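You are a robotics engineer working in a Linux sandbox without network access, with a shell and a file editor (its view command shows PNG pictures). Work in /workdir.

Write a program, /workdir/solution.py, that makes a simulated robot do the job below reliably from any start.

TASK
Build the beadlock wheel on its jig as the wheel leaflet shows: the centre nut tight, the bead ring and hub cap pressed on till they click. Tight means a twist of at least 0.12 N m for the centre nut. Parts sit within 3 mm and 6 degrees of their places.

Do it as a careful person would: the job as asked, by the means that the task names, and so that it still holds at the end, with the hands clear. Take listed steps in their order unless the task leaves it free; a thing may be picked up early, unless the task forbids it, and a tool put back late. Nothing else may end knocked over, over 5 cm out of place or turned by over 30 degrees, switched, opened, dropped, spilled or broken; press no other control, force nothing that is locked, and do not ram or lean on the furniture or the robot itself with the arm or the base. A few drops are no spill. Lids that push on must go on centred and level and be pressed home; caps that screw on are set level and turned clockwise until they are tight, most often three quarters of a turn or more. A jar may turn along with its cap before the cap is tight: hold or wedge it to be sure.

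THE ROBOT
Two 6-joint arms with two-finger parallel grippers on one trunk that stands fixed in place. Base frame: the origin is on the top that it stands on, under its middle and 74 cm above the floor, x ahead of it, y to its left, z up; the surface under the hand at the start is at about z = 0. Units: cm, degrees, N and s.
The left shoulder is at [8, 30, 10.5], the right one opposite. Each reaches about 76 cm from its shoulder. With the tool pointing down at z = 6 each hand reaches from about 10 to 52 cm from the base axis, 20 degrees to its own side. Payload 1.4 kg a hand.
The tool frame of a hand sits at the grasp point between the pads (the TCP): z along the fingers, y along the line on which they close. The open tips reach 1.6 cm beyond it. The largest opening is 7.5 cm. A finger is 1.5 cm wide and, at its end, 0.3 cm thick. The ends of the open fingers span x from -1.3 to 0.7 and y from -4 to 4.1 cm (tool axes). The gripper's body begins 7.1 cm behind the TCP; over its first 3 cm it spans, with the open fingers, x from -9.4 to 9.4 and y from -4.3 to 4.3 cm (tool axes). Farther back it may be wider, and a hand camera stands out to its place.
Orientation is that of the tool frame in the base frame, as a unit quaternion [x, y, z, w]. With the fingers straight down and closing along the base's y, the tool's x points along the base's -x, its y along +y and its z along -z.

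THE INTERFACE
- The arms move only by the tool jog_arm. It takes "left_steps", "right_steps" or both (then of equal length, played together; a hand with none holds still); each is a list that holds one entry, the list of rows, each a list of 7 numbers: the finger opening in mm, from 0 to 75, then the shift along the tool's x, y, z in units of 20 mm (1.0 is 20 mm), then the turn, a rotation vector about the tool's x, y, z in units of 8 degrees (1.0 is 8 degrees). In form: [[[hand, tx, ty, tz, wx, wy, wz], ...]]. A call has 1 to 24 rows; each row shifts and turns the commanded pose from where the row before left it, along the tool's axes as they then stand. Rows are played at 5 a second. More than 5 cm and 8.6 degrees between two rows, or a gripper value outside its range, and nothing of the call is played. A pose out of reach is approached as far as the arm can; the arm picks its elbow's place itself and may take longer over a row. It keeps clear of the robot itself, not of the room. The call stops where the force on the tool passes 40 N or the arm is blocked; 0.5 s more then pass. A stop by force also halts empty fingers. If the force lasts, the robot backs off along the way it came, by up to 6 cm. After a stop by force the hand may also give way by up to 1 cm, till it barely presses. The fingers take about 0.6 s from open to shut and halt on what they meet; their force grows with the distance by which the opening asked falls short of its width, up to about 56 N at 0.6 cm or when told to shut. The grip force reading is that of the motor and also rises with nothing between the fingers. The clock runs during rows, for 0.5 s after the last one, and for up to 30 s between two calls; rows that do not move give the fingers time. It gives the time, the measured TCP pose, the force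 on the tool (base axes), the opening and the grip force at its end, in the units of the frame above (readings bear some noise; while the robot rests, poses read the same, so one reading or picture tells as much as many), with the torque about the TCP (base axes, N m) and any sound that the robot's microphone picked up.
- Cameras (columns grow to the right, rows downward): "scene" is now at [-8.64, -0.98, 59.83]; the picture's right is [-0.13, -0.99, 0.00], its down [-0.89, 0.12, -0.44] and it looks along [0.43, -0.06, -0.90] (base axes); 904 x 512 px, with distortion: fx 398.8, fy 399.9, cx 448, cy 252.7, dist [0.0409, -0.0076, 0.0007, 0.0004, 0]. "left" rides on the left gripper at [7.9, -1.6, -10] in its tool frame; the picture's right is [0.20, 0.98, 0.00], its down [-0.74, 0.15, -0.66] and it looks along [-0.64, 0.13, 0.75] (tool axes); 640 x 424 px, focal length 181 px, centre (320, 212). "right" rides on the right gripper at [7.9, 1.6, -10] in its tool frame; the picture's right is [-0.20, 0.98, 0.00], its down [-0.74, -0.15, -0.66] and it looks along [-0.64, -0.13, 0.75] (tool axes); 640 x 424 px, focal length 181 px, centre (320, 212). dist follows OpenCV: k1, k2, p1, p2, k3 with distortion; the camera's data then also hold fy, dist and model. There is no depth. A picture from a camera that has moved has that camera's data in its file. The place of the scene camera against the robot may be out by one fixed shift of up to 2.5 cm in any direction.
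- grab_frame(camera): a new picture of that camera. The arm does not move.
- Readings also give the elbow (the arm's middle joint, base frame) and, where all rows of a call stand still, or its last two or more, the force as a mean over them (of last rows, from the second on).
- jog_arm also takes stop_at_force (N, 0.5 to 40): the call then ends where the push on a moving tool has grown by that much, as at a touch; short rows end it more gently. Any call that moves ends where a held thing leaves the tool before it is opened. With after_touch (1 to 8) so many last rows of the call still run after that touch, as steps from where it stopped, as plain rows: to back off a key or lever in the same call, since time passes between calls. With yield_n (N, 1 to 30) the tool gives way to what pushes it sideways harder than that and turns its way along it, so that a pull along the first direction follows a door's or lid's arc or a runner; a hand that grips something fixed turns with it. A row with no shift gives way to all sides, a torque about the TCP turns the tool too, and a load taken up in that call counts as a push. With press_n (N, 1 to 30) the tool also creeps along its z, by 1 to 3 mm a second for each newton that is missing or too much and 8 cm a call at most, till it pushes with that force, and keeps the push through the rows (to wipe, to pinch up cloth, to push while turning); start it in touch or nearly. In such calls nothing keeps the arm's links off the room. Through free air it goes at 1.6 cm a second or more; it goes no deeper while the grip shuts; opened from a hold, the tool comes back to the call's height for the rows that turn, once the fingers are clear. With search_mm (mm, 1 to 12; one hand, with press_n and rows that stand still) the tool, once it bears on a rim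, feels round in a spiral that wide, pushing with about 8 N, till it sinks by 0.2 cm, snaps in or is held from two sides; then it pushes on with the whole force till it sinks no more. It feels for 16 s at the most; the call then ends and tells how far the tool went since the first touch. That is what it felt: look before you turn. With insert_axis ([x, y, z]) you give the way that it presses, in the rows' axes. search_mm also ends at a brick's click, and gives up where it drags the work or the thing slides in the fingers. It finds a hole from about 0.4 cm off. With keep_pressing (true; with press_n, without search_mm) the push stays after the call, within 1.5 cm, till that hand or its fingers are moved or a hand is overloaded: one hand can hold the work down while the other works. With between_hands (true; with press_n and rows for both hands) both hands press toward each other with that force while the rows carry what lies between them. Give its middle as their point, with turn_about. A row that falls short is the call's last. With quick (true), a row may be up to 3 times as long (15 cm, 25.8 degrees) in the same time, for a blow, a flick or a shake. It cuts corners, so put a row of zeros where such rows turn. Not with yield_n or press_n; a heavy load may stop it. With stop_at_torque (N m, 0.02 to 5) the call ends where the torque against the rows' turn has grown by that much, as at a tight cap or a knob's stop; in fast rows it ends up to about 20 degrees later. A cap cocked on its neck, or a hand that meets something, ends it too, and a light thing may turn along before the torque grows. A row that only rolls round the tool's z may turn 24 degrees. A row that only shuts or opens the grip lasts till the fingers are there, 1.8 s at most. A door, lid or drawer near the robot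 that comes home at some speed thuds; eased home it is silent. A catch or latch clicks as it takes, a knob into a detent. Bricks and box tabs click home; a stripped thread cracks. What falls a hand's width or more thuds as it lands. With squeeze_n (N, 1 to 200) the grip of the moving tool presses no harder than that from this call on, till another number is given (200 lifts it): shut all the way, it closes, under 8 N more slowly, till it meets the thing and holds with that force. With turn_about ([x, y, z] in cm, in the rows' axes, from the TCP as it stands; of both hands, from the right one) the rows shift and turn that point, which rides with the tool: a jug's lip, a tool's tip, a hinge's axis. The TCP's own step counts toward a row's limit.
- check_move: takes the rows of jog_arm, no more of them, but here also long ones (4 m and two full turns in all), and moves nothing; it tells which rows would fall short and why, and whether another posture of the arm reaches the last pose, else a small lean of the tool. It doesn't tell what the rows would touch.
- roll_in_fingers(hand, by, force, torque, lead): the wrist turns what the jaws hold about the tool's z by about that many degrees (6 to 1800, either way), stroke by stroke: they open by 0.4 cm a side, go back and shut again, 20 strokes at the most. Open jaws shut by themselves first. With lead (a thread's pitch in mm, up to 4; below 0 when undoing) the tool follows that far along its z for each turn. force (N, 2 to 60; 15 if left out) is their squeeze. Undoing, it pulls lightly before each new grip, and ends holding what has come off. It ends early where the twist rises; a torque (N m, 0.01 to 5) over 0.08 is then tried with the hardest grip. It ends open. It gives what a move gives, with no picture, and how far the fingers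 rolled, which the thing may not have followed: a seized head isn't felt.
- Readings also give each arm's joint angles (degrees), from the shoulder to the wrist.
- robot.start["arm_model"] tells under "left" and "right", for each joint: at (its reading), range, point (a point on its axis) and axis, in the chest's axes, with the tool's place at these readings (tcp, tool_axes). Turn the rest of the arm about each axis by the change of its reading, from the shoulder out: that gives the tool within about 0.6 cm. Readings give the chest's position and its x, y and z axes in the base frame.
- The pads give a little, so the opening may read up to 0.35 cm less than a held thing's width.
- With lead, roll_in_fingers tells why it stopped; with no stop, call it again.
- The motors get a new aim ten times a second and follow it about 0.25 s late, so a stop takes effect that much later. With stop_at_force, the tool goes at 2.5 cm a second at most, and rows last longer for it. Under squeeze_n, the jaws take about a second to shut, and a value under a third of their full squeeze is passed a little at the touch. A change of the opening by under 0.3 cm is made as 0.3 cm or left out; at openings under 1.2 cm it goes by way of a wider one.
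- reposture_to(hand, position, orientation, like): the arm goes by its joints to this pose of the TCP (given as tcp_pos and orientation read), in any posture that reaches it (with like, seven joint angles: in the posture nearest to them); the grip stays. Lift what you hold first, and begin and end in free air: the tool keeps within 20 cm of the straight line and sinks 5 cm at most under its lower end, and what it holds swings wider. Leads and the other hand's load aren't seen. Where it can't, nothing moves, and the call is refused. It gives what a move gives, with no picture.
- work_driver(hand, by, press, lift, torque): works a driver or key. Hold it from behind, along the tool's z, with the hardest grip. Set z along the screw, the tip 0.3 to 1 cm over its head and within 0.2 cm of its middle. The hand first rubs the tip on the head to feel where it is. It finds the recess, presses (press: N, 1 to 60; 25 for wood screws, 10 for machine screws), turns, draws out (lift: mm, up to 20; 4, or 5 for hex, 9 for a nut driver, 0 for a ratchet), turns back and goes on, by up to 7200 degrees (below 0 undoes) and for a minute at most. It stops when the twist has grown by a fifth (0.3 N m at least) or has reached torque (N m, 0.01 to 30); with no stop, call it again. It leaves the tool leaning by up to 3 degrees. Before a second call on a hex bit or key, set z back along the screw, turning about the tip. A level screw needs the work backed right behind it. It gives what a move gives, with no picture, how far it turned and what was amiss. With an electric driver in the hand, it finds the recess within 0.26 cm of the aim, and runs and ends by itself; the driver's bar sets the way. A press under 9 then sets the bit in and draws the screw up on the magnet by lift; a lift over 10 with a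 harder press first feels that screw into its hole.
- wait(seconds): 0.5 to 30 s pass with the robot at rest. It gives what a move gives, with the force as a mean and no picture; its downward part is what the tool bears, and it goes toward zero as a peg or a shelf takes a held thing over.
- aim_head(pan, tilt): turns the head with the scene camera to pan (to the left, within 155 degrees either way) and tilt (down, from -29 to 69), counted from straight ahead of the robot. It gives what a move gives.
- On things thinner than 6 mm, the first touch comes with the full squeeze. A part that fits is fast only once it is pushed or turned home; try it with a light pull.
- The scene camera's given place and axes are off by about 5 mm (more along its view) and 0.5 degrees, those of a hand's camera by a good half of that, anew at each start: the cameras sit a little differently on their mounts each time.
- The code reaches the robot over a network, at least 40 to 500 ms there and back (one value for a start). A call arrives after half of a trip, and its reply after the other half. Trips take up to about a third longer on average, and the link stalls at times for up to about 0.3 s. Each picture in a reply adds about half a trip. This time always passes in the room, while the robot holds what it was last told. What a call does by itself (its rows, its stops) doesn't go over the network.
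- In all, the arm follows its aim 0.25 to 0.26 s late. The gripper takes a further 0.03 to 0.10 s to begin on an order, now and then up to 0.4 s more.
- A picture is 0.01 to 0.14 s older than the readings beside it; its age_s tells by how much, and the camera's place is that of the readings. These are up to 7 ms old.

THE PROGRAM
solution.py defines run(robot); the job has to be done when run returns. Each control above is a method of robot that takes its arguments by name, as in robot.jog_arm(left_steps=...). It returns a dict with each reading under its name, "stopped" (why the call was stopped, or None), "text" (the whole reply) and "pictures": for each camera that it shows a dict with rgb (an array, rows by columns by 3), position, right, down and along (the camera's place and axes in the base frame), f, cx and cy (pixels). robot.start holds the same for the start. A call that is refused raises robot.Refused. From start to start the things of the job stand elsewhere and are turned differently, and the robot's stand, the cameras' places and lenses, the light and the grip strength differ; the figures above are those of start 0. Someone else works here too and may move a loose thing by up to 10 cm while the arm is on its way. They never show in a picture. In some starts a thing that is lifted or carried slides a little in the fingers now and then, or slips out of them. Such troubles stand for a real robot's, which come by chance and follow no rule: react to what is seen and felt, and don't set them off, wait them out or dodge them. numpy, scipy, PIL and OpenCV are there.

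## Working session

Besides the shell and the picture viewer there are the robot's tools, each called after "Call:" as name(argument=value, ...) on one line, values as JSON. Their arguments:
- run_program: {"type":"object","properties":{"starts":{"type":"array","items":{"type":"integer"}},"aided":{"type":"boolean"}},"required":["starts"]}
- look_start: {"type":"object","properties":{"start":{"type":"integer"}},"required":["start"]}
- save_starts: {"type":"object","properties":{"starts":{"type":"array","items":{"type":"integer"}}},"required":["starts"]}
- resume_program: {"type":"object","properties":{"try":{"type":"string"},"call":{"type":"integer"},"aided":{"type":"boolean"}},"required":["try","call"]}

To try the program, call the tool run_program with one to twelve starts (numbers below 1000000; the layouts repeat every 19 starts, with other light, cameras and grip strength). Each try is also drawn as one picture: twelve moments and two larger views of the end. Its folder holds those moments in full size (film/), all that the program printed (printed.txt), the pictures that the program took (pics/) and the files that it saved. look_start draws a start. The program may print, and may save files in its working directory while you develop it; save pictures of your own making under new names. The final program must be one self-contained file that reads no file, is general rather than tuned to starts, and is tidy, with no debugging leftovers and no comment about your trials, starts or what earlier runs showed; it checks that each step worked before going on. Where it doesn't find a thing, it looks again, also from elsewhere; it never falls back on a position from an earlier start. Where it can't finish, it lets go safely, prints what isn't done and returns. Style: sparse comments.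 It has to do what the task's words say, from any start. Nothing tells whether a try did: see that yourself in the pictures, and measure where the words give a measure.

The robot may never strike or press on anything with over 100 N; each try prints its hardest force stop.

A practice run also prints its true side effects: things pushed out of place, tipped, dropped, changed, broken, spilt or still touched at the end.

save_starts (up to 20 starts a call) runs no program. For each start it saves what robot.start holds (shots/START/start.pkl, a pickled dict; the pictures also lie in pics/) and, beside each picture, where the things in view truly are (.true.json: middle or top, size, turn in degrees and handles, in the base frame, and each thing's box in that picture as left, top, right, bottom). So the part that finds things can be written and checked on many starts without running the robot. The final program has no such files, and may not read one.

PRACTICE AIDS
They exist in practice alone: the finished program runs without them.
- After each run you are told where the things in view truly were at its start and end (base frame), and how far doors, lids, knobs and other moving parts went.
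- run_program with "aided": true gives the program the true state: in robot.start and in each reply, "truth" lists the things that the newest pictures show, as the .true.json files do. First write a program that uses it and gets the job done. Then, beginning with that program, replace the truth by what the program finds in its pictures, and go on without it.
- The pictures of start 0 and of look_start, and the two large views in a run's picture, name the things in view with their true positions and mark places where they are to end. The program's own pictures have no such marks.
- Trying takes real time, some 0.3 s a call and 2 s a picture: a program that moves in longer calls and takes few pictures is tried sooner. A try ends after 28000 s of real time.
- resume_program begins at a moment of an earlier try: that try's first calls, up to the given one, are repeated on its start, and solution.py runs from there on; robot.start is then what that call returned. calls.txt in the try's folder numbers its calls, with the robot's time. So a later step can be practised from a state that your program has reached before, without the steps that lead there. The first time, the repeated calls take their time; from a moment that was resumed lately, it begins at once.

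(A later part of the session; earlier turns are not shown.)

```bash
cd /workdir && ls && ls src && wc -l src/*.py
```

```text
build.sh
dev
exp
pics
resume.sh
runs
shots
solution.py
src
start0
v
a_geometry.py
b_vision.py
c_arm.py
d_parts.py
e_room.py
f_calibration.py
g_bench.py
h_handling.py
i_fastening.py
j_job.py
   202 src/a_geometry.py
   149 src/b_vision.py
   259 src/c_arm.py
   331 src/d_parts.py
   147 src/e_room.py
   110 src/f_calibration.py
   318 src/g_bench.py
   315 src/h_handling.py
   126 src/i_fastening.py
    95 src/j_job.py
  2052 total
```

```bash
cd /workdir && cat src/h_handling.py
```

```text
# ---------------------------------------------------------------- picking and placing

PAD = np.array([0, 0, FINGERTIP - 0.45])
GRIP_ROOM = 1.4
PITCHES = 0, 8, -8, 16, -16, 24, -24, 32, -32, 39, -39, 45, -45
STEEP_PITCHES = 52, -52, 59, -59, 66, -66
DETOUR_COST = 12


class Handling:
    """Brings one part to the wheel, or first to a spot and pose from which that can be done."""

    def __init__(self, bench, part):
        self.bench, self.room, self.wheel = bench, bench.room, bench.wheel
        self.part, self.kind, self.clicks = part, part.kind, bench.room.clicks
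        self.look_rise = 1.5 + min(self.kind.shape.height - self.kind.tips, 2)

    @property
    def opening(self):
        return round(min(self.part.width + GRIP_ROOM, 7.5), 1)

    def grasps(self, arm, pitch):
        part, (along, aside) = self.part, self.kind.offset
        tips = max(apply(frame(turn=-pitch * LEFT), lattice((-0.55, 0.6), [0], [FINGERTIP]) - PAD)[:, 2])
        yaws = heading(part.place - arm.base) + np.arange(-105, 106, 15)
        if not part.toppled:
            lean = rotation(tilt_of(part.pose) * unit(np.cross(UP, part.pose[:3, 2])))
            pad = apply(part.pose, (self.kind.tips + tips) * UP)
            return [frame(pad, lean @ tool_turn(yaw, pitch)) @ frame((along, side, 0) - PAD)
                    for yaw in yaws for side in {aside, -aside}]
        if tilt_of(part.pose) < 135:
            yaws = heading(part.pose[:, 2]) + np.array([0, 180])
        pad = np.append(part.waist[:2], max(part.waist[2], part.skin[:, 2].min() + 0.1 + tips))
        turns = [tool_turn(yaw, pitch) for yaw in yaws]
        return [frame(pad - 0.45 * self.kind.small * turn[:, 2] * (1, 1, 0), turn) @ frame(-PAD) for turn in turns]

    def headroom(self, pose):
        """How far the hand could go down before it comes too near the table."""
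        return min(apply(pose, hand_skin(self.opening))[:, 2].min(), apply(pose, HAND_BODY)[:, 2].min() - 0.6)

    def cost(self, arm, pose, rise, skip=()):
        """How awkward a pose is, if the tool must also come straight down to it from the given rise."""
        joints = arm.solve(pose)
        margin = arm.kinematics.margin(joints)
        if margin < 3 or (margin := min(margin, arm.margin(nudged(pose, rise * UP)))) < 3:
            return np.inf
        leeway, points = self.room.leeway(arm, pose), apply(pose, hand_skin(self.opening))
        hits_wheel = self.wheel not in skip and min(self.wheel.distance(points + z * UP) for z in (0, 2, 4)) < 0
        if leeway < -0.3 or self.headroom(pose) < 0 or hits_wheel:
            return np.inf
        room = min(self.room.elbow_room(points, [self.part, *skip]), leeway)
        posture = ((joints[5] / 110) ** 2 + (joints[0] / 100) ** 2 + 0.2 * max(-20 - joints[1], 0)
                   + (max(60 - joints[2], 0) / 20) ** 2 + 0.06 * max(8 - margin, 0) ** 2)
        return posture + 4 * max(1.6 - room, 0) ** 2 + 0.25 * max(BERTH - leeway, 0) ** 2

    def grasp_cost(self, arm, grasp):
        """Adds for a turn of the hand, a blocked sight of the part and like grasps that have been tried."""
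        turned = norm(difference(grasp, arm.pose)[1]) > 5
        hidden = self.wheel.hides(apply(self.above(grasp), arm.mount[:3, 3]), self.part.skin).mean()
        repeats = sum(norm(difference(grasp, tried)[1]) < 25 for tried in self.part.tried)
        return self.cost(arm, grasp, self.look_rise) + 0.5 * turned + 4 * hidden + 1.5 * repeats ** 2

    def best_seat(self, arm, grip):
        """The cost of the seat that suits this grip best, and that seat."""
        seats = self.wheel.seats(self.kind)
        if self.kind is WEIGHT:
            # The stud has to pass between the fingers.
            facing = heading(inverse(grip)[:, 1]) - 90
            seats = [nudged(seat, turn=(heading(seat[:, 3]) + turn - facing) * UP)
                     for seat in seats for turn in (0, 180)]
        costs = [self.cost(arm, self.wheel.pose @ seat @ inverse(grip), self.kind.entry + 1.5, [self.wheel])
                 for seat in seats]
        return min(costs), seats[np.argmin(costs)]

    def best_rest(self, arm, grip):
        """The cost of setting the part down on a free spot, upright or else on its side, and the tool's pose there."""
        spot, best = self.bench.free_spot(self.part, arm), (np.inf, None)
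        for pitch, turn in itertools.product(PITCHES + STEEP_PITCHES, range(-90, 91, 30)):
            pose = frame(turn=tool_turn(heading(spot - arm.base) + turn, pitch))
            held = Thing(self.kind.shape, self.kind.righted(pose @ grip))
            tilt = tilt_of(held.pose)
            if (lean := min(tilt, abs(tilt - self.kind.recline))) < 21:
                low = held.skin[:, 2].min()
                fall = max(low + 0.1 - self.headroom(pose), 0)
                pose = nudged(pose, spot - np.append(held.middle[:2], low - fall))
                cost = self.cost(arm, pose, 2) + (lean / 6) ** 2 + 3 * fall + 20 * (tilt > 45)
                best = min(best, (cost, pose), key=lambda option: option[0])
        return best

    def plan(self, arms):
        """The arm and grasp that serve best, if any, and whether they can take the part straight to its seat."""
        part, least, best = self.part, np.inf, None
        for pitch, arm in itertools.product(PITCHES, arms):
            floor = (pitch / 16) ** 2
            if floor > least:
                break
            poses = self.grasps(arm, pitch)
            costs = [floor + self.grasp_cost(arm, pose) for pose in poses]
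            for k in np.argsort(costs)[:6]:
                if costs[k] < least:
                    grip = inverse(poses[k]) @ part.pose
                    direct = self.best_seat(arm, grip)[0] if tilt_of(part.pose) < 4 else np.inf
                    detour = DETOUR_COST + self.best_rest(arm, grip)[0] if direct > DETOUR_COST else np.inf
                    total = costs[k] + min(direct, detour)
                    if total < least and all(self.room.allows(arm, pose) for pose in (poses[k], self.above(poses[k]))):
                        least, best = total, (arm, poses[k], direct < detour)
        if best: note('plan', part.kind.name, best[0].side, best[2], least, 'pitch', 180 - tilt_of(best[1]), best[0].solve(best[1]).round())  #dbg
        return best

    def above(self, grasp):
        return nudged(grasp, self.look_rise * UP)

    def sight(self, arm, pose):
        """Tells whether the part shows from this pose, or else from higher up, out of the hand's shadow."""
        for rise in (0, 6):
            self.room.travel(arm, self.room.raised(arm, pose, pose[2, 3] + rise))
            view = arm.look()
            self.bench.review(view, but=self.part)
            if self.bench.track(view, self.part):
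                if self.part.tumbled:
                    self.part.pose = right_way_round([self.bench.sift(view, self.part)], self.kind, self.part.pose)
                return True
        return False

    def approach(self):
        """Brings a hand over the part, till a picture from there bears out the plan."""
        part = self.part
        for _ in range(4):
            if (plan := self.plan(self.bench.workers)) is None:
                return None
            arm, grasp, _ = plan
            self.room.make_way(arm)
            spare = self.room.elbow_room(apply(self.above(grasp), hand_skin(self.opening)), [part]) - 0.5
            arm.opening, expected = min(self.opening + np.clip(2 * spare, 0, 2.5), 7.5), part.place
            part.tried.append(grasp)
            if not self.sight(arm, self.above(grasp)) and not part.perched:
                break
            part.tried.pop()
            if norm(part.place - expected) < 1.5 and (plan := self.plan([arm])):
                return plan
        raise part.lose("is not where it was")

    def pick(self, arm, grasp):
        self.part.tried.append(grasp)
        arm.opening = self.opening
        if norm(difference(grasp, arm.pose)[1]) > 5:
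            self.room.travel(arm, self.above(grasp))
        else:
            arm.move(self.above(grasp), 0.5)
        self.room.slide(arm, grasp)
        arm.settle(grasp, 0.1, 0.2)
        if arm.pose[2, 3] > grasp[2, 3] + 0.5:
            raise self.part.lose("is in the fingers' way")
        arm.set_fingers(0, squeeze_n=self.kind.squeeze)
        note('gripped', arm.gap, arm.reply[arm.side + '_grip_force'], difference(arm.pose, grasp)[0] * 10)  #dbg
        if abs(arm.gap - self.part.width) > min(0.22 * self.part.width, 0.45):
            raise self.part.lose("is not between the fingers")
        arm.load, arm.grip = self.part, inverse(arm.pose) @ self.part.pose
        arm.grip[1, 3] = np.sign(arm.grip[1, 3]) * self.kind.offset[1]
        self.measure_grip(arm, arm.look(), lifted=False)

    def draw_clear(self, arm):
        """A part that reaches under the wheel would hook it on the way up."""
        part = self.part
        outward = (part.middle - self.wheel.place) * (1, 1, 0)
        if norm(outward) > max(0.9 * part.shape.radius, 2.2) and self.wheel.covers(part, 0.3) > 0:
            arm.move(nudged(arm.pose, 2.5 * unit(outward) + 0.5 * UP), 0.4, free=False)

    def fetch_out(self):
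        """Pinches a small part that lies against the wheel or under the tyre, and drags it into the open."""
        part = self.part
        outward = unit((part.middle - self.wheel.place) * (1, 1, 0))
        options = [(np.inf, None, None)]
        for arm, turn, pitch in itertools.product(self.bench.workers, range(0, 360, 12), PITCHES + STEEP_PITCHES):
            pinch = frame(part.middle + 0.4 * outward, tool_turn(turn, pitch)) @ frame(-PAD)
            pinch = nudged(pinch, max(0.1 - self.headroom(pinch), 0) * UP)
            gap = min(self.wheel.distance(apply(pinch, hand_skin(self.opening)) + out * outward) for out in range(4))
            if gap > 0.2 and pinch[2, 3] < part.middle[2] + 1.5:
                options.append((self.cost(arm, nudged(pinch, 5 * outward), 2) + 3 / gap, arm, pinch))
        cost, arm, pinch = min(options, key=lambda option: option[0])
        part.lost = True
        if cost == np.inf or not self.kind.small or part.middle[2] > TYRE.seat:
            raise Failure(f"the {self.kind.name} seems to lie where no hand can take it")
        note('fetch', arm.side, cost, arm.solve(pinch).round(), 180 - tilt_of(pinch))  #dbg
        self.room.make_way(arm)
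        arm.opening = self.opening
        self.room.travel(arm, nudged(pinch, 5 * outward))
        arm.move(pinch, 0.4, free=False)
        arm.set_fingers(0, squeeze_n=self.kind.squeeze)
        note('gripped', arm.gap, difference(arm.pose, pinch)[0] * 10)  #dbg
        part.pose = nudged(part.pose, 5 * outward)
        arm.move(nudged(pinch, 5 * outward), 0.4, free=False)
        self.let_go(arm)

    def check_hold(self, arm):
        if arm.gap < self.part.width - 0.6:
            raise Failure(f"the {self.kind.name} slipped out of the fingers")

    def measure_grip(self, arm, view, lifted=True):
        """Fits the held part in the picture: it may have slid along the pads."""
        self.check_hold(arm)
        view, kind, tool = self.bench.sift(view, self.part), self.kind, arm.pose
        held = Thing(kind.shape, expected := tool @ arm.grip)
        if lifted and self.wheel.hides(view.eye, held.skin).mean() > 0.3:
            return held
        aside, sight = tool[:3, 1], unit(held.middle - view.eye)
        level = unit(np.cross(aside, UP))
        along = unit(np.cross(sight, aside)) if lifted else level
        swivel = np.r_[np.radians(np.cross(UP, held.place - apply(tool, PAD))), UP]
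        spread = [np.r_[0.12 * along, 0, 0, 0], np.r_[0.03 * aside, 0, 0, 0], 2 * swivel * (kind in (REAR, TYRE))]
        if lifted and not kind.small:
            slides = lattice(np.arange(-0.7, 0.75, 0.07), np.arange(-1.68, 0.45, 0.07)) @ [level, UP]
        else:
            slides = np.outer(np.arange(-0.9, 0.91, 0.05), along)
        pose, score = refit(view, kind, expected, slides, np.transpose(spread))
        note('  grip', *(np.array(difference(inverse(tool) @ pose, arm.grip)) * [[10], [1]]).round(1), score, arm.gap)  #dbg
        tile(view, [(kind.shape, pose)], f'grip {score:.2f}')  #dbg
        DBG['views'][-1].update(held=KINDS.index(kind), lifted=lifted, got=pose, score=score, wheel=(self.wheel.shape.tubes, self.wheel.pose))  #dbg
        if score > 0.1:
            # One picture does not tell well which way a part went, so a fresh grip is better.
            shift = pose[:3, 3] - held.place
            slid = norm(shift - 0.6 * sight * (shift @ sight)) > (0.24 if kind.small else 0.4)
            if lifted and slid and len(self.part.tried) < 4:
                raise Failure(f"the {kind.name} slid in the fingers")
            arm.grip = inverse(tool) @ pose
        return Thing(kind.shape, tool @ arm.grip)

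    def line_up(self, arm, seat, offset):
        """Holds the part just over its seat, by sight. Returns the tool's pose for the part seated."""
        for _ in range(3):
            view = arm.look()
            held = self.measure_grip(arm, view)
            goal = self.wheel.locate(view.behind([held])) @ seat @ inverse(arm.grip) @ frame(offset * AHEAD)
            shift, turn = difference(goal, arm.pose)
            arm.settle(nudged(goal, (self.kind.entry + 0.5) * UP), sway=0.2)
            if norm(shift[:2]) < 0.3 and norm(turn) < 3:
                break
        return goal

    def work_in(self, arm, goal):
        """Lowers the part on the arm's own give, and circles where it catches. Tells whether it went in."""
        radius, near = 0, np.clip(0.45 * self.kind.entry, 0.26, 0.45)
        for _ in range(16):
            height = arm.pose[2, 3] - goal[2, 3]
            push = nudged(goal, max(height - (0.6 if radius else 1.2), -0.4) * UP)
            circle = [nudged(push, radius * spoke) for spoke in compass(12)] + [push] if radius else []
            arm.follow(line(nudged(goal, height * UP), push, 0.25) + circle + [push], free=False)
            left = arm.pose[2, 3] - goal[2, 3]
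            note('  work', radius, height, '->', (difference(arm.pose, goal)[0] * 10).round(1), arm.force, arm.gap)  #dbg
            self.check_hold(arm)
            if self.room.clicks > self.clicks or (left < near and push[2, 3] < goal[2, 3] - 0.2):
                return True
            radius = radius + 0.17 if left > push[2, 3] - goal[2, 3] + 0.3 else 0
            if radius > 0.55:
                break
        return left < max(self.kind.entry - 0.8, 0.65 * self.kind.entry)

    def seat(self, arm):
        """Carries the held part to the wheel and sets it in its place."""
        _, seat = self.best_seat(arm, arm.grip)

        def hover():
            return nudged(self.wheel.pose @ seat @ inverse(arm.grip), (self.kind.entry + 0.6) * UP)

        self.room.travel(arm, self.room.raised(arm, hover(), self.room.clear_height(arm, hover(), 0.6)))
        if arm.pose[2, 3] > hover()[2, 3] + 1:
            self.measure_grip(arm, arm.look())
        self.room.slide(arm, hover())
        for offset in (0, 0.22, -0.22):
            if self.work_in(arm, self.line_up(arm, seat, offset)):
                self.part.pose = self.wheel.pose @ seat
                return self.let_go(arm)
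            arm.move(nudged(arm.pose, (hover()[2, 3] - arm.pose[2, 3]) * UP), free=False)
        raise Failure(f"the {self.kind.name} would not go into its place")

    def let_go(self, arm):
        arm.set_fingers(arm.gap + (0.6 if self.kind is WEIGHT else 0.9))
        arm.load = None
        self.room.rise(arm)
        arm.set_fingers(7.5)

    def put_down(self, arm):
        _, goal = self.best_rest(arm, arm.grip)
        if goal is None:
            raise Failure(f"there is no room to put the {self.kind.name} down")
        self.room.travel(arm, nudged(goal, 1.2 * UP))
        arm.move(nudged(goal, -0.25 * UP), 0.3, free=False)
        self.part.pose = laid_flat(self.kind, arm.pose @ arm.grip)
        self.part.lost = self.part.toppled and not self.kind.small
        note('put down', self.part.place, tilt_of(goal @ arm.grip), 180 - tilt_of(goal), difference(arm.pose, goal)[0] * 10, arm.force)  #dbg
        self.let_go(arm)

    def check_seated(self, arm):
        view, part = self.bench.sift(arm.look(), self.part), self.part
        rises = lattice([0], [0], np.arange(0, self.kind.entry + 0.3, 0.07))
        pose, score = refit(view, self.kind, part.pose, rises, [0.1, 0.1, 0.05, 1, 1, 3 * (self.kind is REAR)])
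        note('seated', self.kind.name, *(np.array(difference(pose, part.pose)) * [[10], [1]]).round(1), score, likeness(view, self.kind, pose))  #dbg
        tile(view, [(self.kind.shape, pose)], 'seated')  #dbg
        in_place = score > 0.06 and self.wheel.seat_at(self.kind, pose) is not None
        if not in_place and self.room.clicks == self.clicks:
            raise part.lose("does not seem to be in its place")

    def carry(self):
        if (plan := self.approach()) is None:
            return self.fetch_out()
        arm, grasp, direct = plan
        self.pick(arm, grasp)
        self.draw_clear(arm)
        if direct:
            self.seat(arm)
            self.check_seated(arm)
        else:
            self.put_down(arm)
```

```bash
cd /workdir && cat src/i_fastening.py src/j_job.py
```

```text
# ---------------------------------------------------------------- pressing and tightening

THREAD_PITCH = 0.125
NUT_TURN = 360 * NUT.sink / THREAD_PITCH
NUT_TORQUE = 0.23
PEG_PLAY = 8


class Fastening:
    def __init__(self, bench):
        self.bench, self.room, self.wheel = bench, bench.room, bench.wheel
        self.arm = self.centre = None
        self.turned, self.tight, self.idle_torques = 0.0, False, [0.0]

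    def over_stud(self, arm, height, turn=0):
        """The tool's pose with the fingertips at this height on the wheel's axis."""
        turned = tool_turn(heading(self.centre - arm.base) + turn)
        return frame(self.centre * (1, 1, 0) + height * UP, turned) @ frame((0.05, 0, -FINGERTIP))

    def reach_over(self, height, opening, turn=0):
        """Brings the handier arm over the stud, and finds the wheel's axis from there."""
        def handiness(arm):
            return min(arm.margin(self.over_stud(arm, height + 1)), 6) + (not self.room.parked(arm))

        self.centre = self.wheel.place
        arm = self.arm = max(self.bench.workers, key=handiness)
        self.room.make_way(arm)
        arm.opening = 7.5
        pose = self.over_stud(arm, height, turn)
        self.room.travel(arm, self.room.raised(arm, pose, pose[2, 3] + 1))
        self.centre = self.wheel.locate(arm.look())[:3, 3]
        arm.set_fingers(opening)
        return arm

    def press_home(self, kind):
        """Presses on the bead ring or the hub cap with growing force, and tells whether it clicked."""
        top, clicks = kind.seat + kind.shape.height, self.room.clicks
        opening, hardest = (4.6, 34) if kind is BEAD else (0, 26)
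        for turn in (0, 70, -70):
            arm = self.reach_over(top, opening, turn)
            pose = self.over_stud(arm, top, turn)
            arm.settle(nudged(pose, 0.4 * UP), 0.1, 0.2)
            arm.move(pose, 0.25, free=False)
            for force in range(6, hardest + 1, 4):
                arm.press(pose, force)
                note('  press', force, (difference(arm.pose, pose)[0] * 10).round(1), arm.force)  #dbg
                if self.room.clicks > clicks or norm(difference(arm.pose, pose)[0][:2]) > 0.35:
                    break
            arm.press(pose, 0)
            self.room.rise(arm)
            if self.room.clicks > clicks:
                self.wheel.fasten()
                return True
        return False

    def on_nut(self, turn):
        """The fingers follow the nut only part of its way down, to keep clear of the bead ring."""
        return self.over_stud(self.arm, NUT.seat + 0.3 - 0.5 * np.clip(self.turned / NUT_TURN, 0, 1), turn)

    @property
    def angle(self):
        return wrap(heading(self.arm.pose[:, 1]) - heading(self.on_nut(0)[:, 1]))

    def swing(self, to, **options):
        turns = np.linspace(self.angle, to, int(abs(to - self.angle) / 6.2) + 2)[1:]
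        self.arm.follow([self.on_nut(turn) for turn in turns], **options)

    def grip_nut(self, turn, squeeze, tolerance):
        self.swing(turn)
        self.arm.settle(self.on_nut(turn), tolerance, 0.15)
        self.arm.set_fingers(0, squeeze_n=squeeze)
        if abs(self.arm.gap - NUT.width) > 0.45:
            raise Failure("the centre nut is not between the fingers")

    def spin(self, start, end):
        """One light stroke on the nut. Tells whether it turned freely."""
        self.grip_nut(start, 28, 0.12)
        try:
            self.swing(end, free=False, stop_at_torque=0.12 if end < start else 0.5)
            self.idle_torques.append(self.arm.torque[2])
            free = True
        except Stopped as stop:
            if "torque" not in str(stop):
                raise
            free = False
        self.turned += start - self.angle
        note('  stroke', self.turned, (difference(self.arm.pose, self.on_nut(self.angle))[0] * 10).round(1), self.arm.torque[2], self.arm.gap)  #dbg
        self.arm.set_fingers(NUT.width + 1)
        return free

    def twist(self, start):
        """One firm stroke in small steps. Tells whether the nut came tight."""
        self.grip_nut(start, 48, 0.08)
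        torques = [0.0, 0.0]
        for turn in range(start - 3, -start, -3):
            self.arm.follow([self.on_nut(turn)], free=False)
            torques.append(self.arm.torque[2] - max(np.mean(self.idle_torques), 0))
            if np.mean(torques[-3:]) > NUT_TORQUE:
                break
        note('  twist', np.array(torques), np.mean(self.idle_torques), self.arm.gap, self.arm.reply[self.arm.side + '_grip_force'])  #dbg
        self.turned += start - self.angle
        # The wheel has turned along on the jig's peg, so it is turned back to the middle of its play.
        self.swing(self.angle + PEG_PLAY, free=False)
        self.arm.set_fingers(NUT.width + 1)
        return max(np.mean(torques[-3:]), np.mean(torques[-10:]) / 0.8) > NUT_TORQUE

    def tighten(self):
        arm = self.reach_over(NUT.seat + 0.3, NUT.width + 1)
        span = [turn for turn in range(-115, 116, 5) if arm.margin(nudged(self.on_nut(turn), 0.8 * UP)) > 4]
        if len(span) < 10:
            raise Failure("no hand can turn the centre nut")
        for _ in range(18):
            free = self.turned < 1.2 * NUT_TURN and self.spin(span[-1], span[0])
            if not free and self.twist(min(span[-1], -span[0], 50)):
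                break
        else:
            raise Failure("the centre nut would not come tight")
        if self.turned < 0.6 * NUT_TURN:
            for _ in range(int(self.turned / (span[-1] - span[0])) + 1):
                self.spin(span[0], span[-1])
            raise Failure("the centre nut jammed on its way down")
        self.tight = True
        self.wheel.fasten()
        self.room.rise(arm)


# ---------------------------------------------------------------- the job

class Job:
    TRIES = 9

    def __init__(self, robot):
        self.room = Room([Arm(robot, side) for side in ("left", "right")])
        self.bench = Bench(robot, self.room)
        self.fastening = Fastening(self.bench)

    @property
    def troubles(self):
        return Failure, self.bench.robot.Refused, ValueError

    def steps_left(self):
        """What is still to be done, in the leaflet's order: each step's name and the call that does it."""
        steps = [] if self.room.things else [("find the jig", self.bench.set_up)]
        for kind in KINDS:
            lacking = kind.count - self.bench.wheel.count(kind)
            steps += [(f"fit the {kind.name}", functools.partial(self.fit, kind))] * lacking
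            if kind in (BEAD, CAP)[self.room.clicks:]:
                steps.append((f"press the {kind.name} home", functools.partial(self.press, kind)))
            if kind is NUT and not self.fastening.tight:
                steps.append(("tighten the centre nut", self.fastening.tighten))
        return steps

    def fit(self, kind):
        part = self.bench.find(kind)
        if not self.bench.book(part):
            Handling(self.bench, part).carry()
            self.bench.book(part)

    def press(self, kind):
        if not self.fastening.press_home(kind):
            if self.bench.wheel.fitted[-1][0] is not kind:
                raise Failure(f"the {kind.name} did not click")
            part = self.bench.wheel.take_off()
            self.room.things.append(part)
            raise part.lose("did not click")

    def free_hands(self):
        """Puts down what is still held, and lifts the open hands clear."""
        for arm in self.room.arms:
            if (part := arm.load) is not None:
                arm.set_fingers(0)
                if abs(arm.gap - part.width) < 0.6:
                    Handling(self.bench, part).put_down(arm)
                else:
                    arm.load, part.pose, part.lost = None, arm.pose @ arm.grip, True
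            if arm.opening < 7.5:
                arm.set_fingers(arm.opening or arm.gap + 0.8)
                self.room.rise(arm)
                arm.set_fingers(7.5)

    def build(self):
        tries, troubled = collections.Counter(), False
        while steps := self.steps_left():
            _, step = steps[0]
            if not troubled: checkpoint(self, steps[0][0])  #dbg
            tries[len(steps)] += 1
            if tries[len(steps)] > self.TRIES:
                return
            try:
                if troubled:
                    self.free_hands()
                    checkpoint(self, 'again')  #dbg
                troubled = False
                step()
            except self.troubles as trouble:
                print(f"Trouble: {trouble}.")
                note('TROUBLE', trouble)  #dbg
                tries[len(steps)] += self.TRIES // 2 * isinstance(trouble, Missing)
                troubled = True

    def stand_back(self):
        for _ in range(3):
            try:
                self.free_hands()
                return self.room.make_way(None)
            except self.troubles as trouble:
                print(f"Trouble: {trouble}.")


def run(robot):
    job = Job(robot)
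    try:
        job.build()
    finally:
        checkpoint(job, 'end')  #dbg
        job.stand_back()
        job.bench.scene()  #dbg
        left = dict(job.steps_left())
        print(f"Not done: {', '.join(left)}." if left else "The wheel is built.")
```

```bash
cd /workdir && cat src/g_bench.py
```

```text
# ---------------------------------------------------------------- keeping track of the bench

class Wheel(Thing):
    """What has been built so far. Its frame is the jig's, turned along with the rear half."""

    def __init__(self):
        super().__init__(JIG, frame())
        self.fitted = []
        self.landmarks = JIG

    @property
    def on_top(self):
        return [Part(kind, self.pose @ frame(place)) for kind, place in self.fitted[-3:]]

    def count(self, kind):
        return sum(other is kind for other, _ in self.fitted)

    def covers(self, part, margin=0.0):
        """The share of the part that lies under the wheel."""
        return self.hides(part.middle + 200 * UP, part.skin, -margin).mean()

    def seats(self, kind):
        """The poses, in the wheel's frame, in which the part would be in its place."""
        if kind is not WEIGHT:
            return [frame(kind.seat * UP, turn * UP) for turn in np.arange(0, 360, kind.period or 15)]
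        taken = [place for other, place in self.fitted if other is WEIGHT]
        return [frame(place) for place in POCKETS + kind.seat * UP if all(norm(place - other) > 1 for other in taken)]

    def perches(self, kind):
        """Poses in which a fallen part may have come to rest on the wheel: in its place, on top, or leaning."""
        poses = self.seats(kind)[:kind.count]
        if kind.small:
            poses += [frame(spot + z * UP) for spot in grid(3, 0.6) for z in (7.3, 8.1) if self.count(FRONT)]
        else:
            for way, out, tilt, z in itertools.product(compass(12), (0.5, 1), (25, 45), np.arange(1, 9, 0.7)):
                upright = frame(out * kind.shape.radius * way + z * UP)
                poses.append(turned_about_middle(kind, upright, tilt * np.cross(UP, way)))
        return [self.pose @ pose for pose in poses]

    def seat_at(self, kind, pose):
        """The free seat that a part in this pose fills, or None."""
        if tilt_of(pose) < (12 if kind.small else 5):
            for seat in self.seats(kind):
                if norm(Part(kind, self.pose @ seat).middle - Part(kind, pose).middle) < 0.33:
                    return seat
        return None

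    def add(self, kind, seat):
        self.fitted.append((kind, seat[:3, 3]))
        self.reshape()

    def take_off(self):
        """No longer counts the last part as fitted, and returns it."""
        part = self.on_top[-1]
        self.fitted.pop()
        self.reshape()
        return part

    def fasten(self):
        kind = self.take_off().kind
        self.add(kind, frame((kind.seat - kind.sink) * UP))

    def reshape(self):
        tubes = [(kind, tube) for kind, place in self.fitted for tube in kind.shape.shifted(place).tubes]
        covered = (FRONT.seat + 0.5) * self.count(FRONT)
        self.shape = Shape(*JIG.tubes, *(tube for _, tube in tubes))
        self.landmarks = Shape(*[tube for kind, tube in tubes if kind is not TYRE and tube[5] > covered] or JIG.tubes)

    def locate(self, view):
        """The wheel's pose as it appears in this picture."""
        if self.count(TYRE):
            view = view.behind([Thing(TYRE.shape.shifted(TYRE.seat * UP), self.pose)])
        pockets_show = self.count(REAR) and not self.count(INNER)
        pose, score = fit([view], self.landmarks, self.pose, [0.08, 0.08, 0.03, 0, 0, 3 * pockets_show])
        tile(view, [(self.landmarks, pose)] + view.blockers[1:2], f'wheel {score:.2f}')  #dbg
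        note('  wheel', (pose[:3, 3] - self.place) * 10, heading(pose[:, 0]), score)  #dbg
        if score < (0.03 if self.count(FRONT) else 0.08):
            raise Failure("the wheel is not as it was left")
        self.pose = frame(self.place, pose[:3, :3])
        return pose


class Bench:
    """Finds the jig and the loose parts, and keeps their poses up to date."""

    def __init__(self, robot, room):
        self.robot, self.room = robot, room
        self.workers, self.strangers = [], []
        self.jig, self.wheel = Thing(JIG_PLATE, frame()), Wheel()
        self.scene_shift = frame()

    @property
    def loose(self):
        return [thing for thing in self.room.things if isinstance(thing, Part)]

    def scene(self):
        picture = self.robot.grab_frame(camera="scene")["pictures"]["scene"]
        view = View(picture, self.scene_shift @ View.reported_pose(picture))
        keep(None, view)  #dbg
        return view

    def set_up(self):
        self.room.make_way(None)
        for pan in (None, 0, -40, 40):
            if pan is not None:
                self.robot.aim_head(pan=pan, tilt=58)
            scene = self.scene()
            if (guess := find_jig(scene)) is not None:
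                break
        else:
            raise Failure("the jig was not found")
        self.jig.pose = guess
        views = self.calibrate()
        self.scene_shift = frame(self.jig.place - guess[:3, 3])
        scene.pose = self.scene_shift @ scene.pose
        self.wheel.pose = self.jig.pose
        self.room.things += [self.jig, self.wheel]
        self.survey(views + [scene])

    def viewpoints(self, arm, target, count):
        """Poses that show the target from postures that differ as much as they can."""
        poses = []
        for turn, pitch, distance, slant in lattice((-80, -40, 0, 40, 80), (0, 20, 40), (19, 26), (10, 25, 38)):
            turned = tool_turn(heading(target - arm.base) + turn, pitch)
            eye = target - distance * turned @ rotation(slant * LEFT) @ arm.mount[:3, 2]
            if norm((target - self.wheel.place)[:2]) > 6.5 and self.wheel.hides(eye, np.array([target + UP]))[0]:
                continue
            pose = frame(eye - turned @ arm.mount[:3, 3], turned)
            hand = apply(pose, hand_skin(7.5)) - self.jig.place
            gap = min(self.room.clearance(arm, pose), hand[:, 2].min() - CLUTTER, FLANK - np.abs(hand[:, 1]).max())
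            if gap > 1.5 and arm.margin(pose) > 5 and self.room.leeway(arm, pose) > BERTH:
                poses.append(pose)
        if len(poses) < count:
            return []
        postures = np.array([arm.solve(pose) for pose in poses]) * (2, 1, 1, 1, 1.5, 0.5)
        chosen = [int(np.argmax([pose[2, 3] for pose in poses]))]
        while len(chosen) < count:
            chosen.append(int(norm(postures[:, None] - postures[chosen]).min(1).argmax()))
        return [poses[k] for k in chosen[:1] + sorted(chosen[1:], key=lambda k: postures[k, 5])]

    def calibrate(self):
        calibration, shots, self.workers = Calibration(self.room.arms, self.jig), {}, []
        for arm in self.room.arms:
            shots[arm] = []
            for pose in self.viewpoints(arm, self.jig.place + UP, 10):
                self.room.travel(arm, pose)
                shots[arm].append(arm.snapshot())
                keep(arm, arm.view(*shots[arm][-1])); DBG['views'][-1]['joints'] = shots[arm][-1][1]  #dbg
            if shots[arm]:
                calibrate_mount(arm, [picture for picture, *_ in shots[arm]])
                if sum(calibration.add(arm, shot) for shot in shots[arm]) >= 5:
                    self.workers.append(arm)
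                note('cal', arm.side, arm.errors[:6], calibration.values[:6], calibration.rms.max(), len(calibration.rms), self.jig.place)  #dbg
                self.room.park(arm)
        if not self.workers:
            raise Failure("neither hand's camera could make out the jig")
        for e, v in zip([e for e in DBG['views'] if 'joints' in e], [arm.view(*shot) for arm in shots for shot in shots[arm]]): e.update(pose=v.pose, tool=v.blockers[0][1])  #dbg
        return [arm.view(*shot) for arm in shots for shot in shots[arm]]

    def missing(self, kind):
        return kind.count - self.wheel.count(kind) - sum(part.kind is kind for part in self.loose)

    def others(self, part):
        return [thing for thing in self.loose + [self.wheel] if thing is not part]

    def is_free(self, pose, kind, but=None):
        return all(norm(thing.place[:2] - pose[:2, 3]) > thing.shape.radius + kind.shape.radius - 0.5
                   for thing in self.loose if thing is not but) and norm(pose[:2, 3] - self.jig.place[:2]) > 4

    def survey(self, views):
        found = [(support, pose, kind) for kind in KINDS for pose, support in tally(views, kind, self.jig.place)]
        for support, pose, kind in sorted(found, key=lambda entry: -entry[0]):
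            if support > 0.15: note('found' if self.is_free(pose, kind) and self.missing(kind) else '  spurned', kind.name, pose[:2, 3], support)  #dbg
            if support > 0.15 and self.missing(kind) and self.is_free(pose, kind):
                self.room.things.append(Part(kind, pose))
        if not self.missing(CAP):
            places = [pose[:3, 3] for pose, _ in tally(views, THUMB_NUT, self.jig.place)]
            self.strangers = [place for place in places if all(norm(place - part.place) > 6 for part in self.loose)]
        corners = [thing.place + sign * (thing.shape.radius + 3) for thing in self.loose for sign in (-1, 1)]
        corners += [self.jig.place - 14, self.jig.place + 14]
        self.room.surveyed = np.min(corners, axis=0), np.max(corners, axis=0)

    def track(self, view, part):
        """Tells whether the picture shows the part, where it was or where someone has moved it to."""
        view, kind = view.behind(self.others(part)), part.kind
        pose, score = pinpoint(view, kind, part.pose, 0.8)
        first = score  #dbg
        for other, likely in sightings(view, kind, self.jig.place) if score < 0.25 else []:
            near = norm(other[:3, 3] - part.place) < 14
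            if likely > max(0.25, score + 0.1) and near and self.is_free(other, kind, part):
                pose, score = pinpoint(view, kind, other, 0.3)
        if first < 0.2 or norm(difference(pose, part.pose)[0]) > 0.8 or norm(view.eye - part.place) < 21: note('  track', kind.name, *difference(pose, part.pose), first, score, round(norm(view.eye - part.place)))  #dbg
        if first < 0.2 or norm(view.eye - part.place) < 21: tile(view, [(part.shape, pose)], f'track {score:.2f}')  #dbg
        if score > 0.14:
            part.pose = pose
        return score > 0.14

    def review(self, view, but=None):
        for part in self.loose:
            in_sight = view.behind(self.others(part)).shows(apply(part.pose, part.shape.skin)).mean() > 0.8
            if part is not but and in_sight and view.pixel_size(part.place) < 0.2:
                self.track(view, part)

    def sift(self, view, part):
        """The view with all that is known to be something else set aside."""
        alike = [other for other in self.loose + self.wheel.on_top
                 if other is not part and other.kind.colour == part.kind.colour]
        return view.behind(self.others(part)).discounting(alike if part.kind.small else [])

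    def look_around(self, spot):
        """Pictures of a spot from several sides. Where the arms lack room, they aim nearer to the jig."""
        for target in np.linspace(spot, self.jig.place + 10 * UP, 5):
            for arm in sorted(self.workers, key=lambda arm: abs(norm(spot - arm.base) - 32)):
                views = []
                for pose in self.viewpoints(arm, target, 4):
                    self.room.make_way(arm)
                    self.room.travel(arm, pose)
                    views.append(arm.look())
                if views:
                    return views
        raise Failure("no hand has room to look around")

    def could_rest(self, part):
        """Whether the part would rest on the table or on something, without cutting into it."""
        if part.place[0] > self.jig.place[0] + 23 or any(norm(part.middle - arm.base) < 10 for arm in self.room.arms):
            return False
        if any(norm(part.middle - other.middle) < 1.1 for other in self.loose):
            return False
        if not part.kind.small and self.wheel.covers(part) > 0.6:
            return False
        waist = apply(part.pose, part.shape.skin * (1, 1, 0) + part.shape.height / 2 * UP * part.kind.small)
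        gap = min(thing.distance(np.vstack([part.skin, waist])) for thing in self.loose + [self.wheel, self.jig])
        flat = Part(part.kind, laid_flat(part.kind, part.pose))
        lies_flat = norm(part.skin - flat.skin).max() < (0.3 if part.kind.small else 0.9)
        borne = (part.kind.small or self.is_free(part.pose, part.kind)) if lies_flat else gap < 0.9
        return borne and min(gap, part.skin[:, 2].min()) > -0.45

    def suspects(self, view, kind, level=0):
        return [place for place in likely_places(view, kind, self.jig.place, level)
                if all(norm(place - stranger) > 2.5 for stranger in self.strangers)]

    def hints(self, part):
        """Spots worth a closer look: where the part was, what the head's camera suggests, and all round the jig."""
        yield part.place * (1, 1, 0)
        self.room.make_way(None)
        places = self.suspects(self.sift(self.scene(), part), part.kind)
        places = [place for place in places if self.is_free(frame(place), part.kind)]
        yield from sorted(places, key=lambda place: norm(place - part.place))[:2]
        yield from self.jig.place + compass(4, -90) * (14, 20, 0)

    def guesses(self, views, kind):
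        """Poses worth trying: upright at any height, on its side on the table, or on the wheel."""
        levels = np.arange(0, 9.5, 0.8)
        poses = [frame(place) for view in views for level in levels for place in self.suspects(view, kind, level)]
        if kind in (INNER, FRONT):
            for pose in spaced([pose for pose in poses if 1 < pose[2, 3] < 2], 0.8):
                poses += [laid_flat(kind, turned_about_middle(kind, pose, tip)) for tip in compass(12) * kind.recline]
        return [pose for pose in poses + self.wheel.perches(kind) if self.could_rest(Part(kind, pose))]

    def identify(self, views, part):
        """The pose in which these pictures show the lost part, or None."""
        views, kind = [self.sift(view, part) for view in views], part.kind
        for pose, score in sorted(locate(views, kind, self.guesses(views, kind)), key=lambda entry: -entry[1]):
            found = Part(kind, pose)
            if found.perched and self.could_rest(found): DBG['perched'] = max(DBG.get('perched', 0), score)  #dbg
            likely = score > (0.09 if found.perched else 0.17)
            if likely and self.could_rest(found) and not is_lookalike(views, kind, pose):
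                note('  located', kind.name, found.middle, tilt_of(right_way_round(views, kind, pose)), score, False, True)  #dbg
                for view in views: tile(view, [(kind.shape, pose)], 'located')  #dbg
                if DBG.get('all'): continue  #dbg
                return right_way_round(views, kind, pose)
        note('  located nothing')  #dbg
        return None

    def search(self, part):
        haze = Thing(Shape((0, 0, 0, 12, 0, part.skin[:, 2].max())), frame(part.place * (1, 1, 0)))
        for spot in self.hints(part):
            self.room.things.append(haze)
            try:
                views = self.look_around(spot)
            finally:
                self.room.things.remove(haze)
            for view in views[:2]:
                self.review(view)
            if (pose := self.identify(views, part)) is not None:
                return pose
        raise Missing(f"the {part.kind.name} was not found")

    def find(self, kind):
        """A loose part of this kind, searched for if it has been lost or not seen yet."""
        parts = sorted((part for part in self.loose if part.kind is kind), key=lambda part: not part.lost)
        part = parts[0] if parts else Part(kind, self.jig.pose)
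        if part.lost or not parts:
            self.room.things = [thing for thing in self.room.things if thing is not part]
            try:
                part.lost = part.tumbled = True
                part.pose, part.lost = self.search(part), False
            finally:
                self.room.things.insert(0, part)
        return part

    def book(self, part):
        """Counts the part as fitted if it is in its place, and tells whether it is."""
        seat = self.wheel.seat_at(part.kind, part.pose)
        if seat is not None:
            self.room.things.remove(part)
            self.wheel.add(part.kind, seat)
        return seat is not None

    def free_spot(self, part, arm):
        """A place near the jig with room for the part and the hand."""
        spots = self.jig.place + grid(20, 2)
        spots = spots[(spots[:, 0] < self.jig.place[0] + 12) & (norm(spots - arm.base) > 17 + part.shape.radius)]
        gaps = [norm((spots - thing.place)[:, :2]) - thing.shape.radius - part.shape.radius
                for thing in self.room.things + [Thing(HEAD_POST, frame())] if thing is not part]
        return spots[np.argmin(((norm(spots - arm.base) - 28) / 4) ** 2 + np.maximum(9 - np.min(gaps, axis=0), 0) ** 2)]
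```

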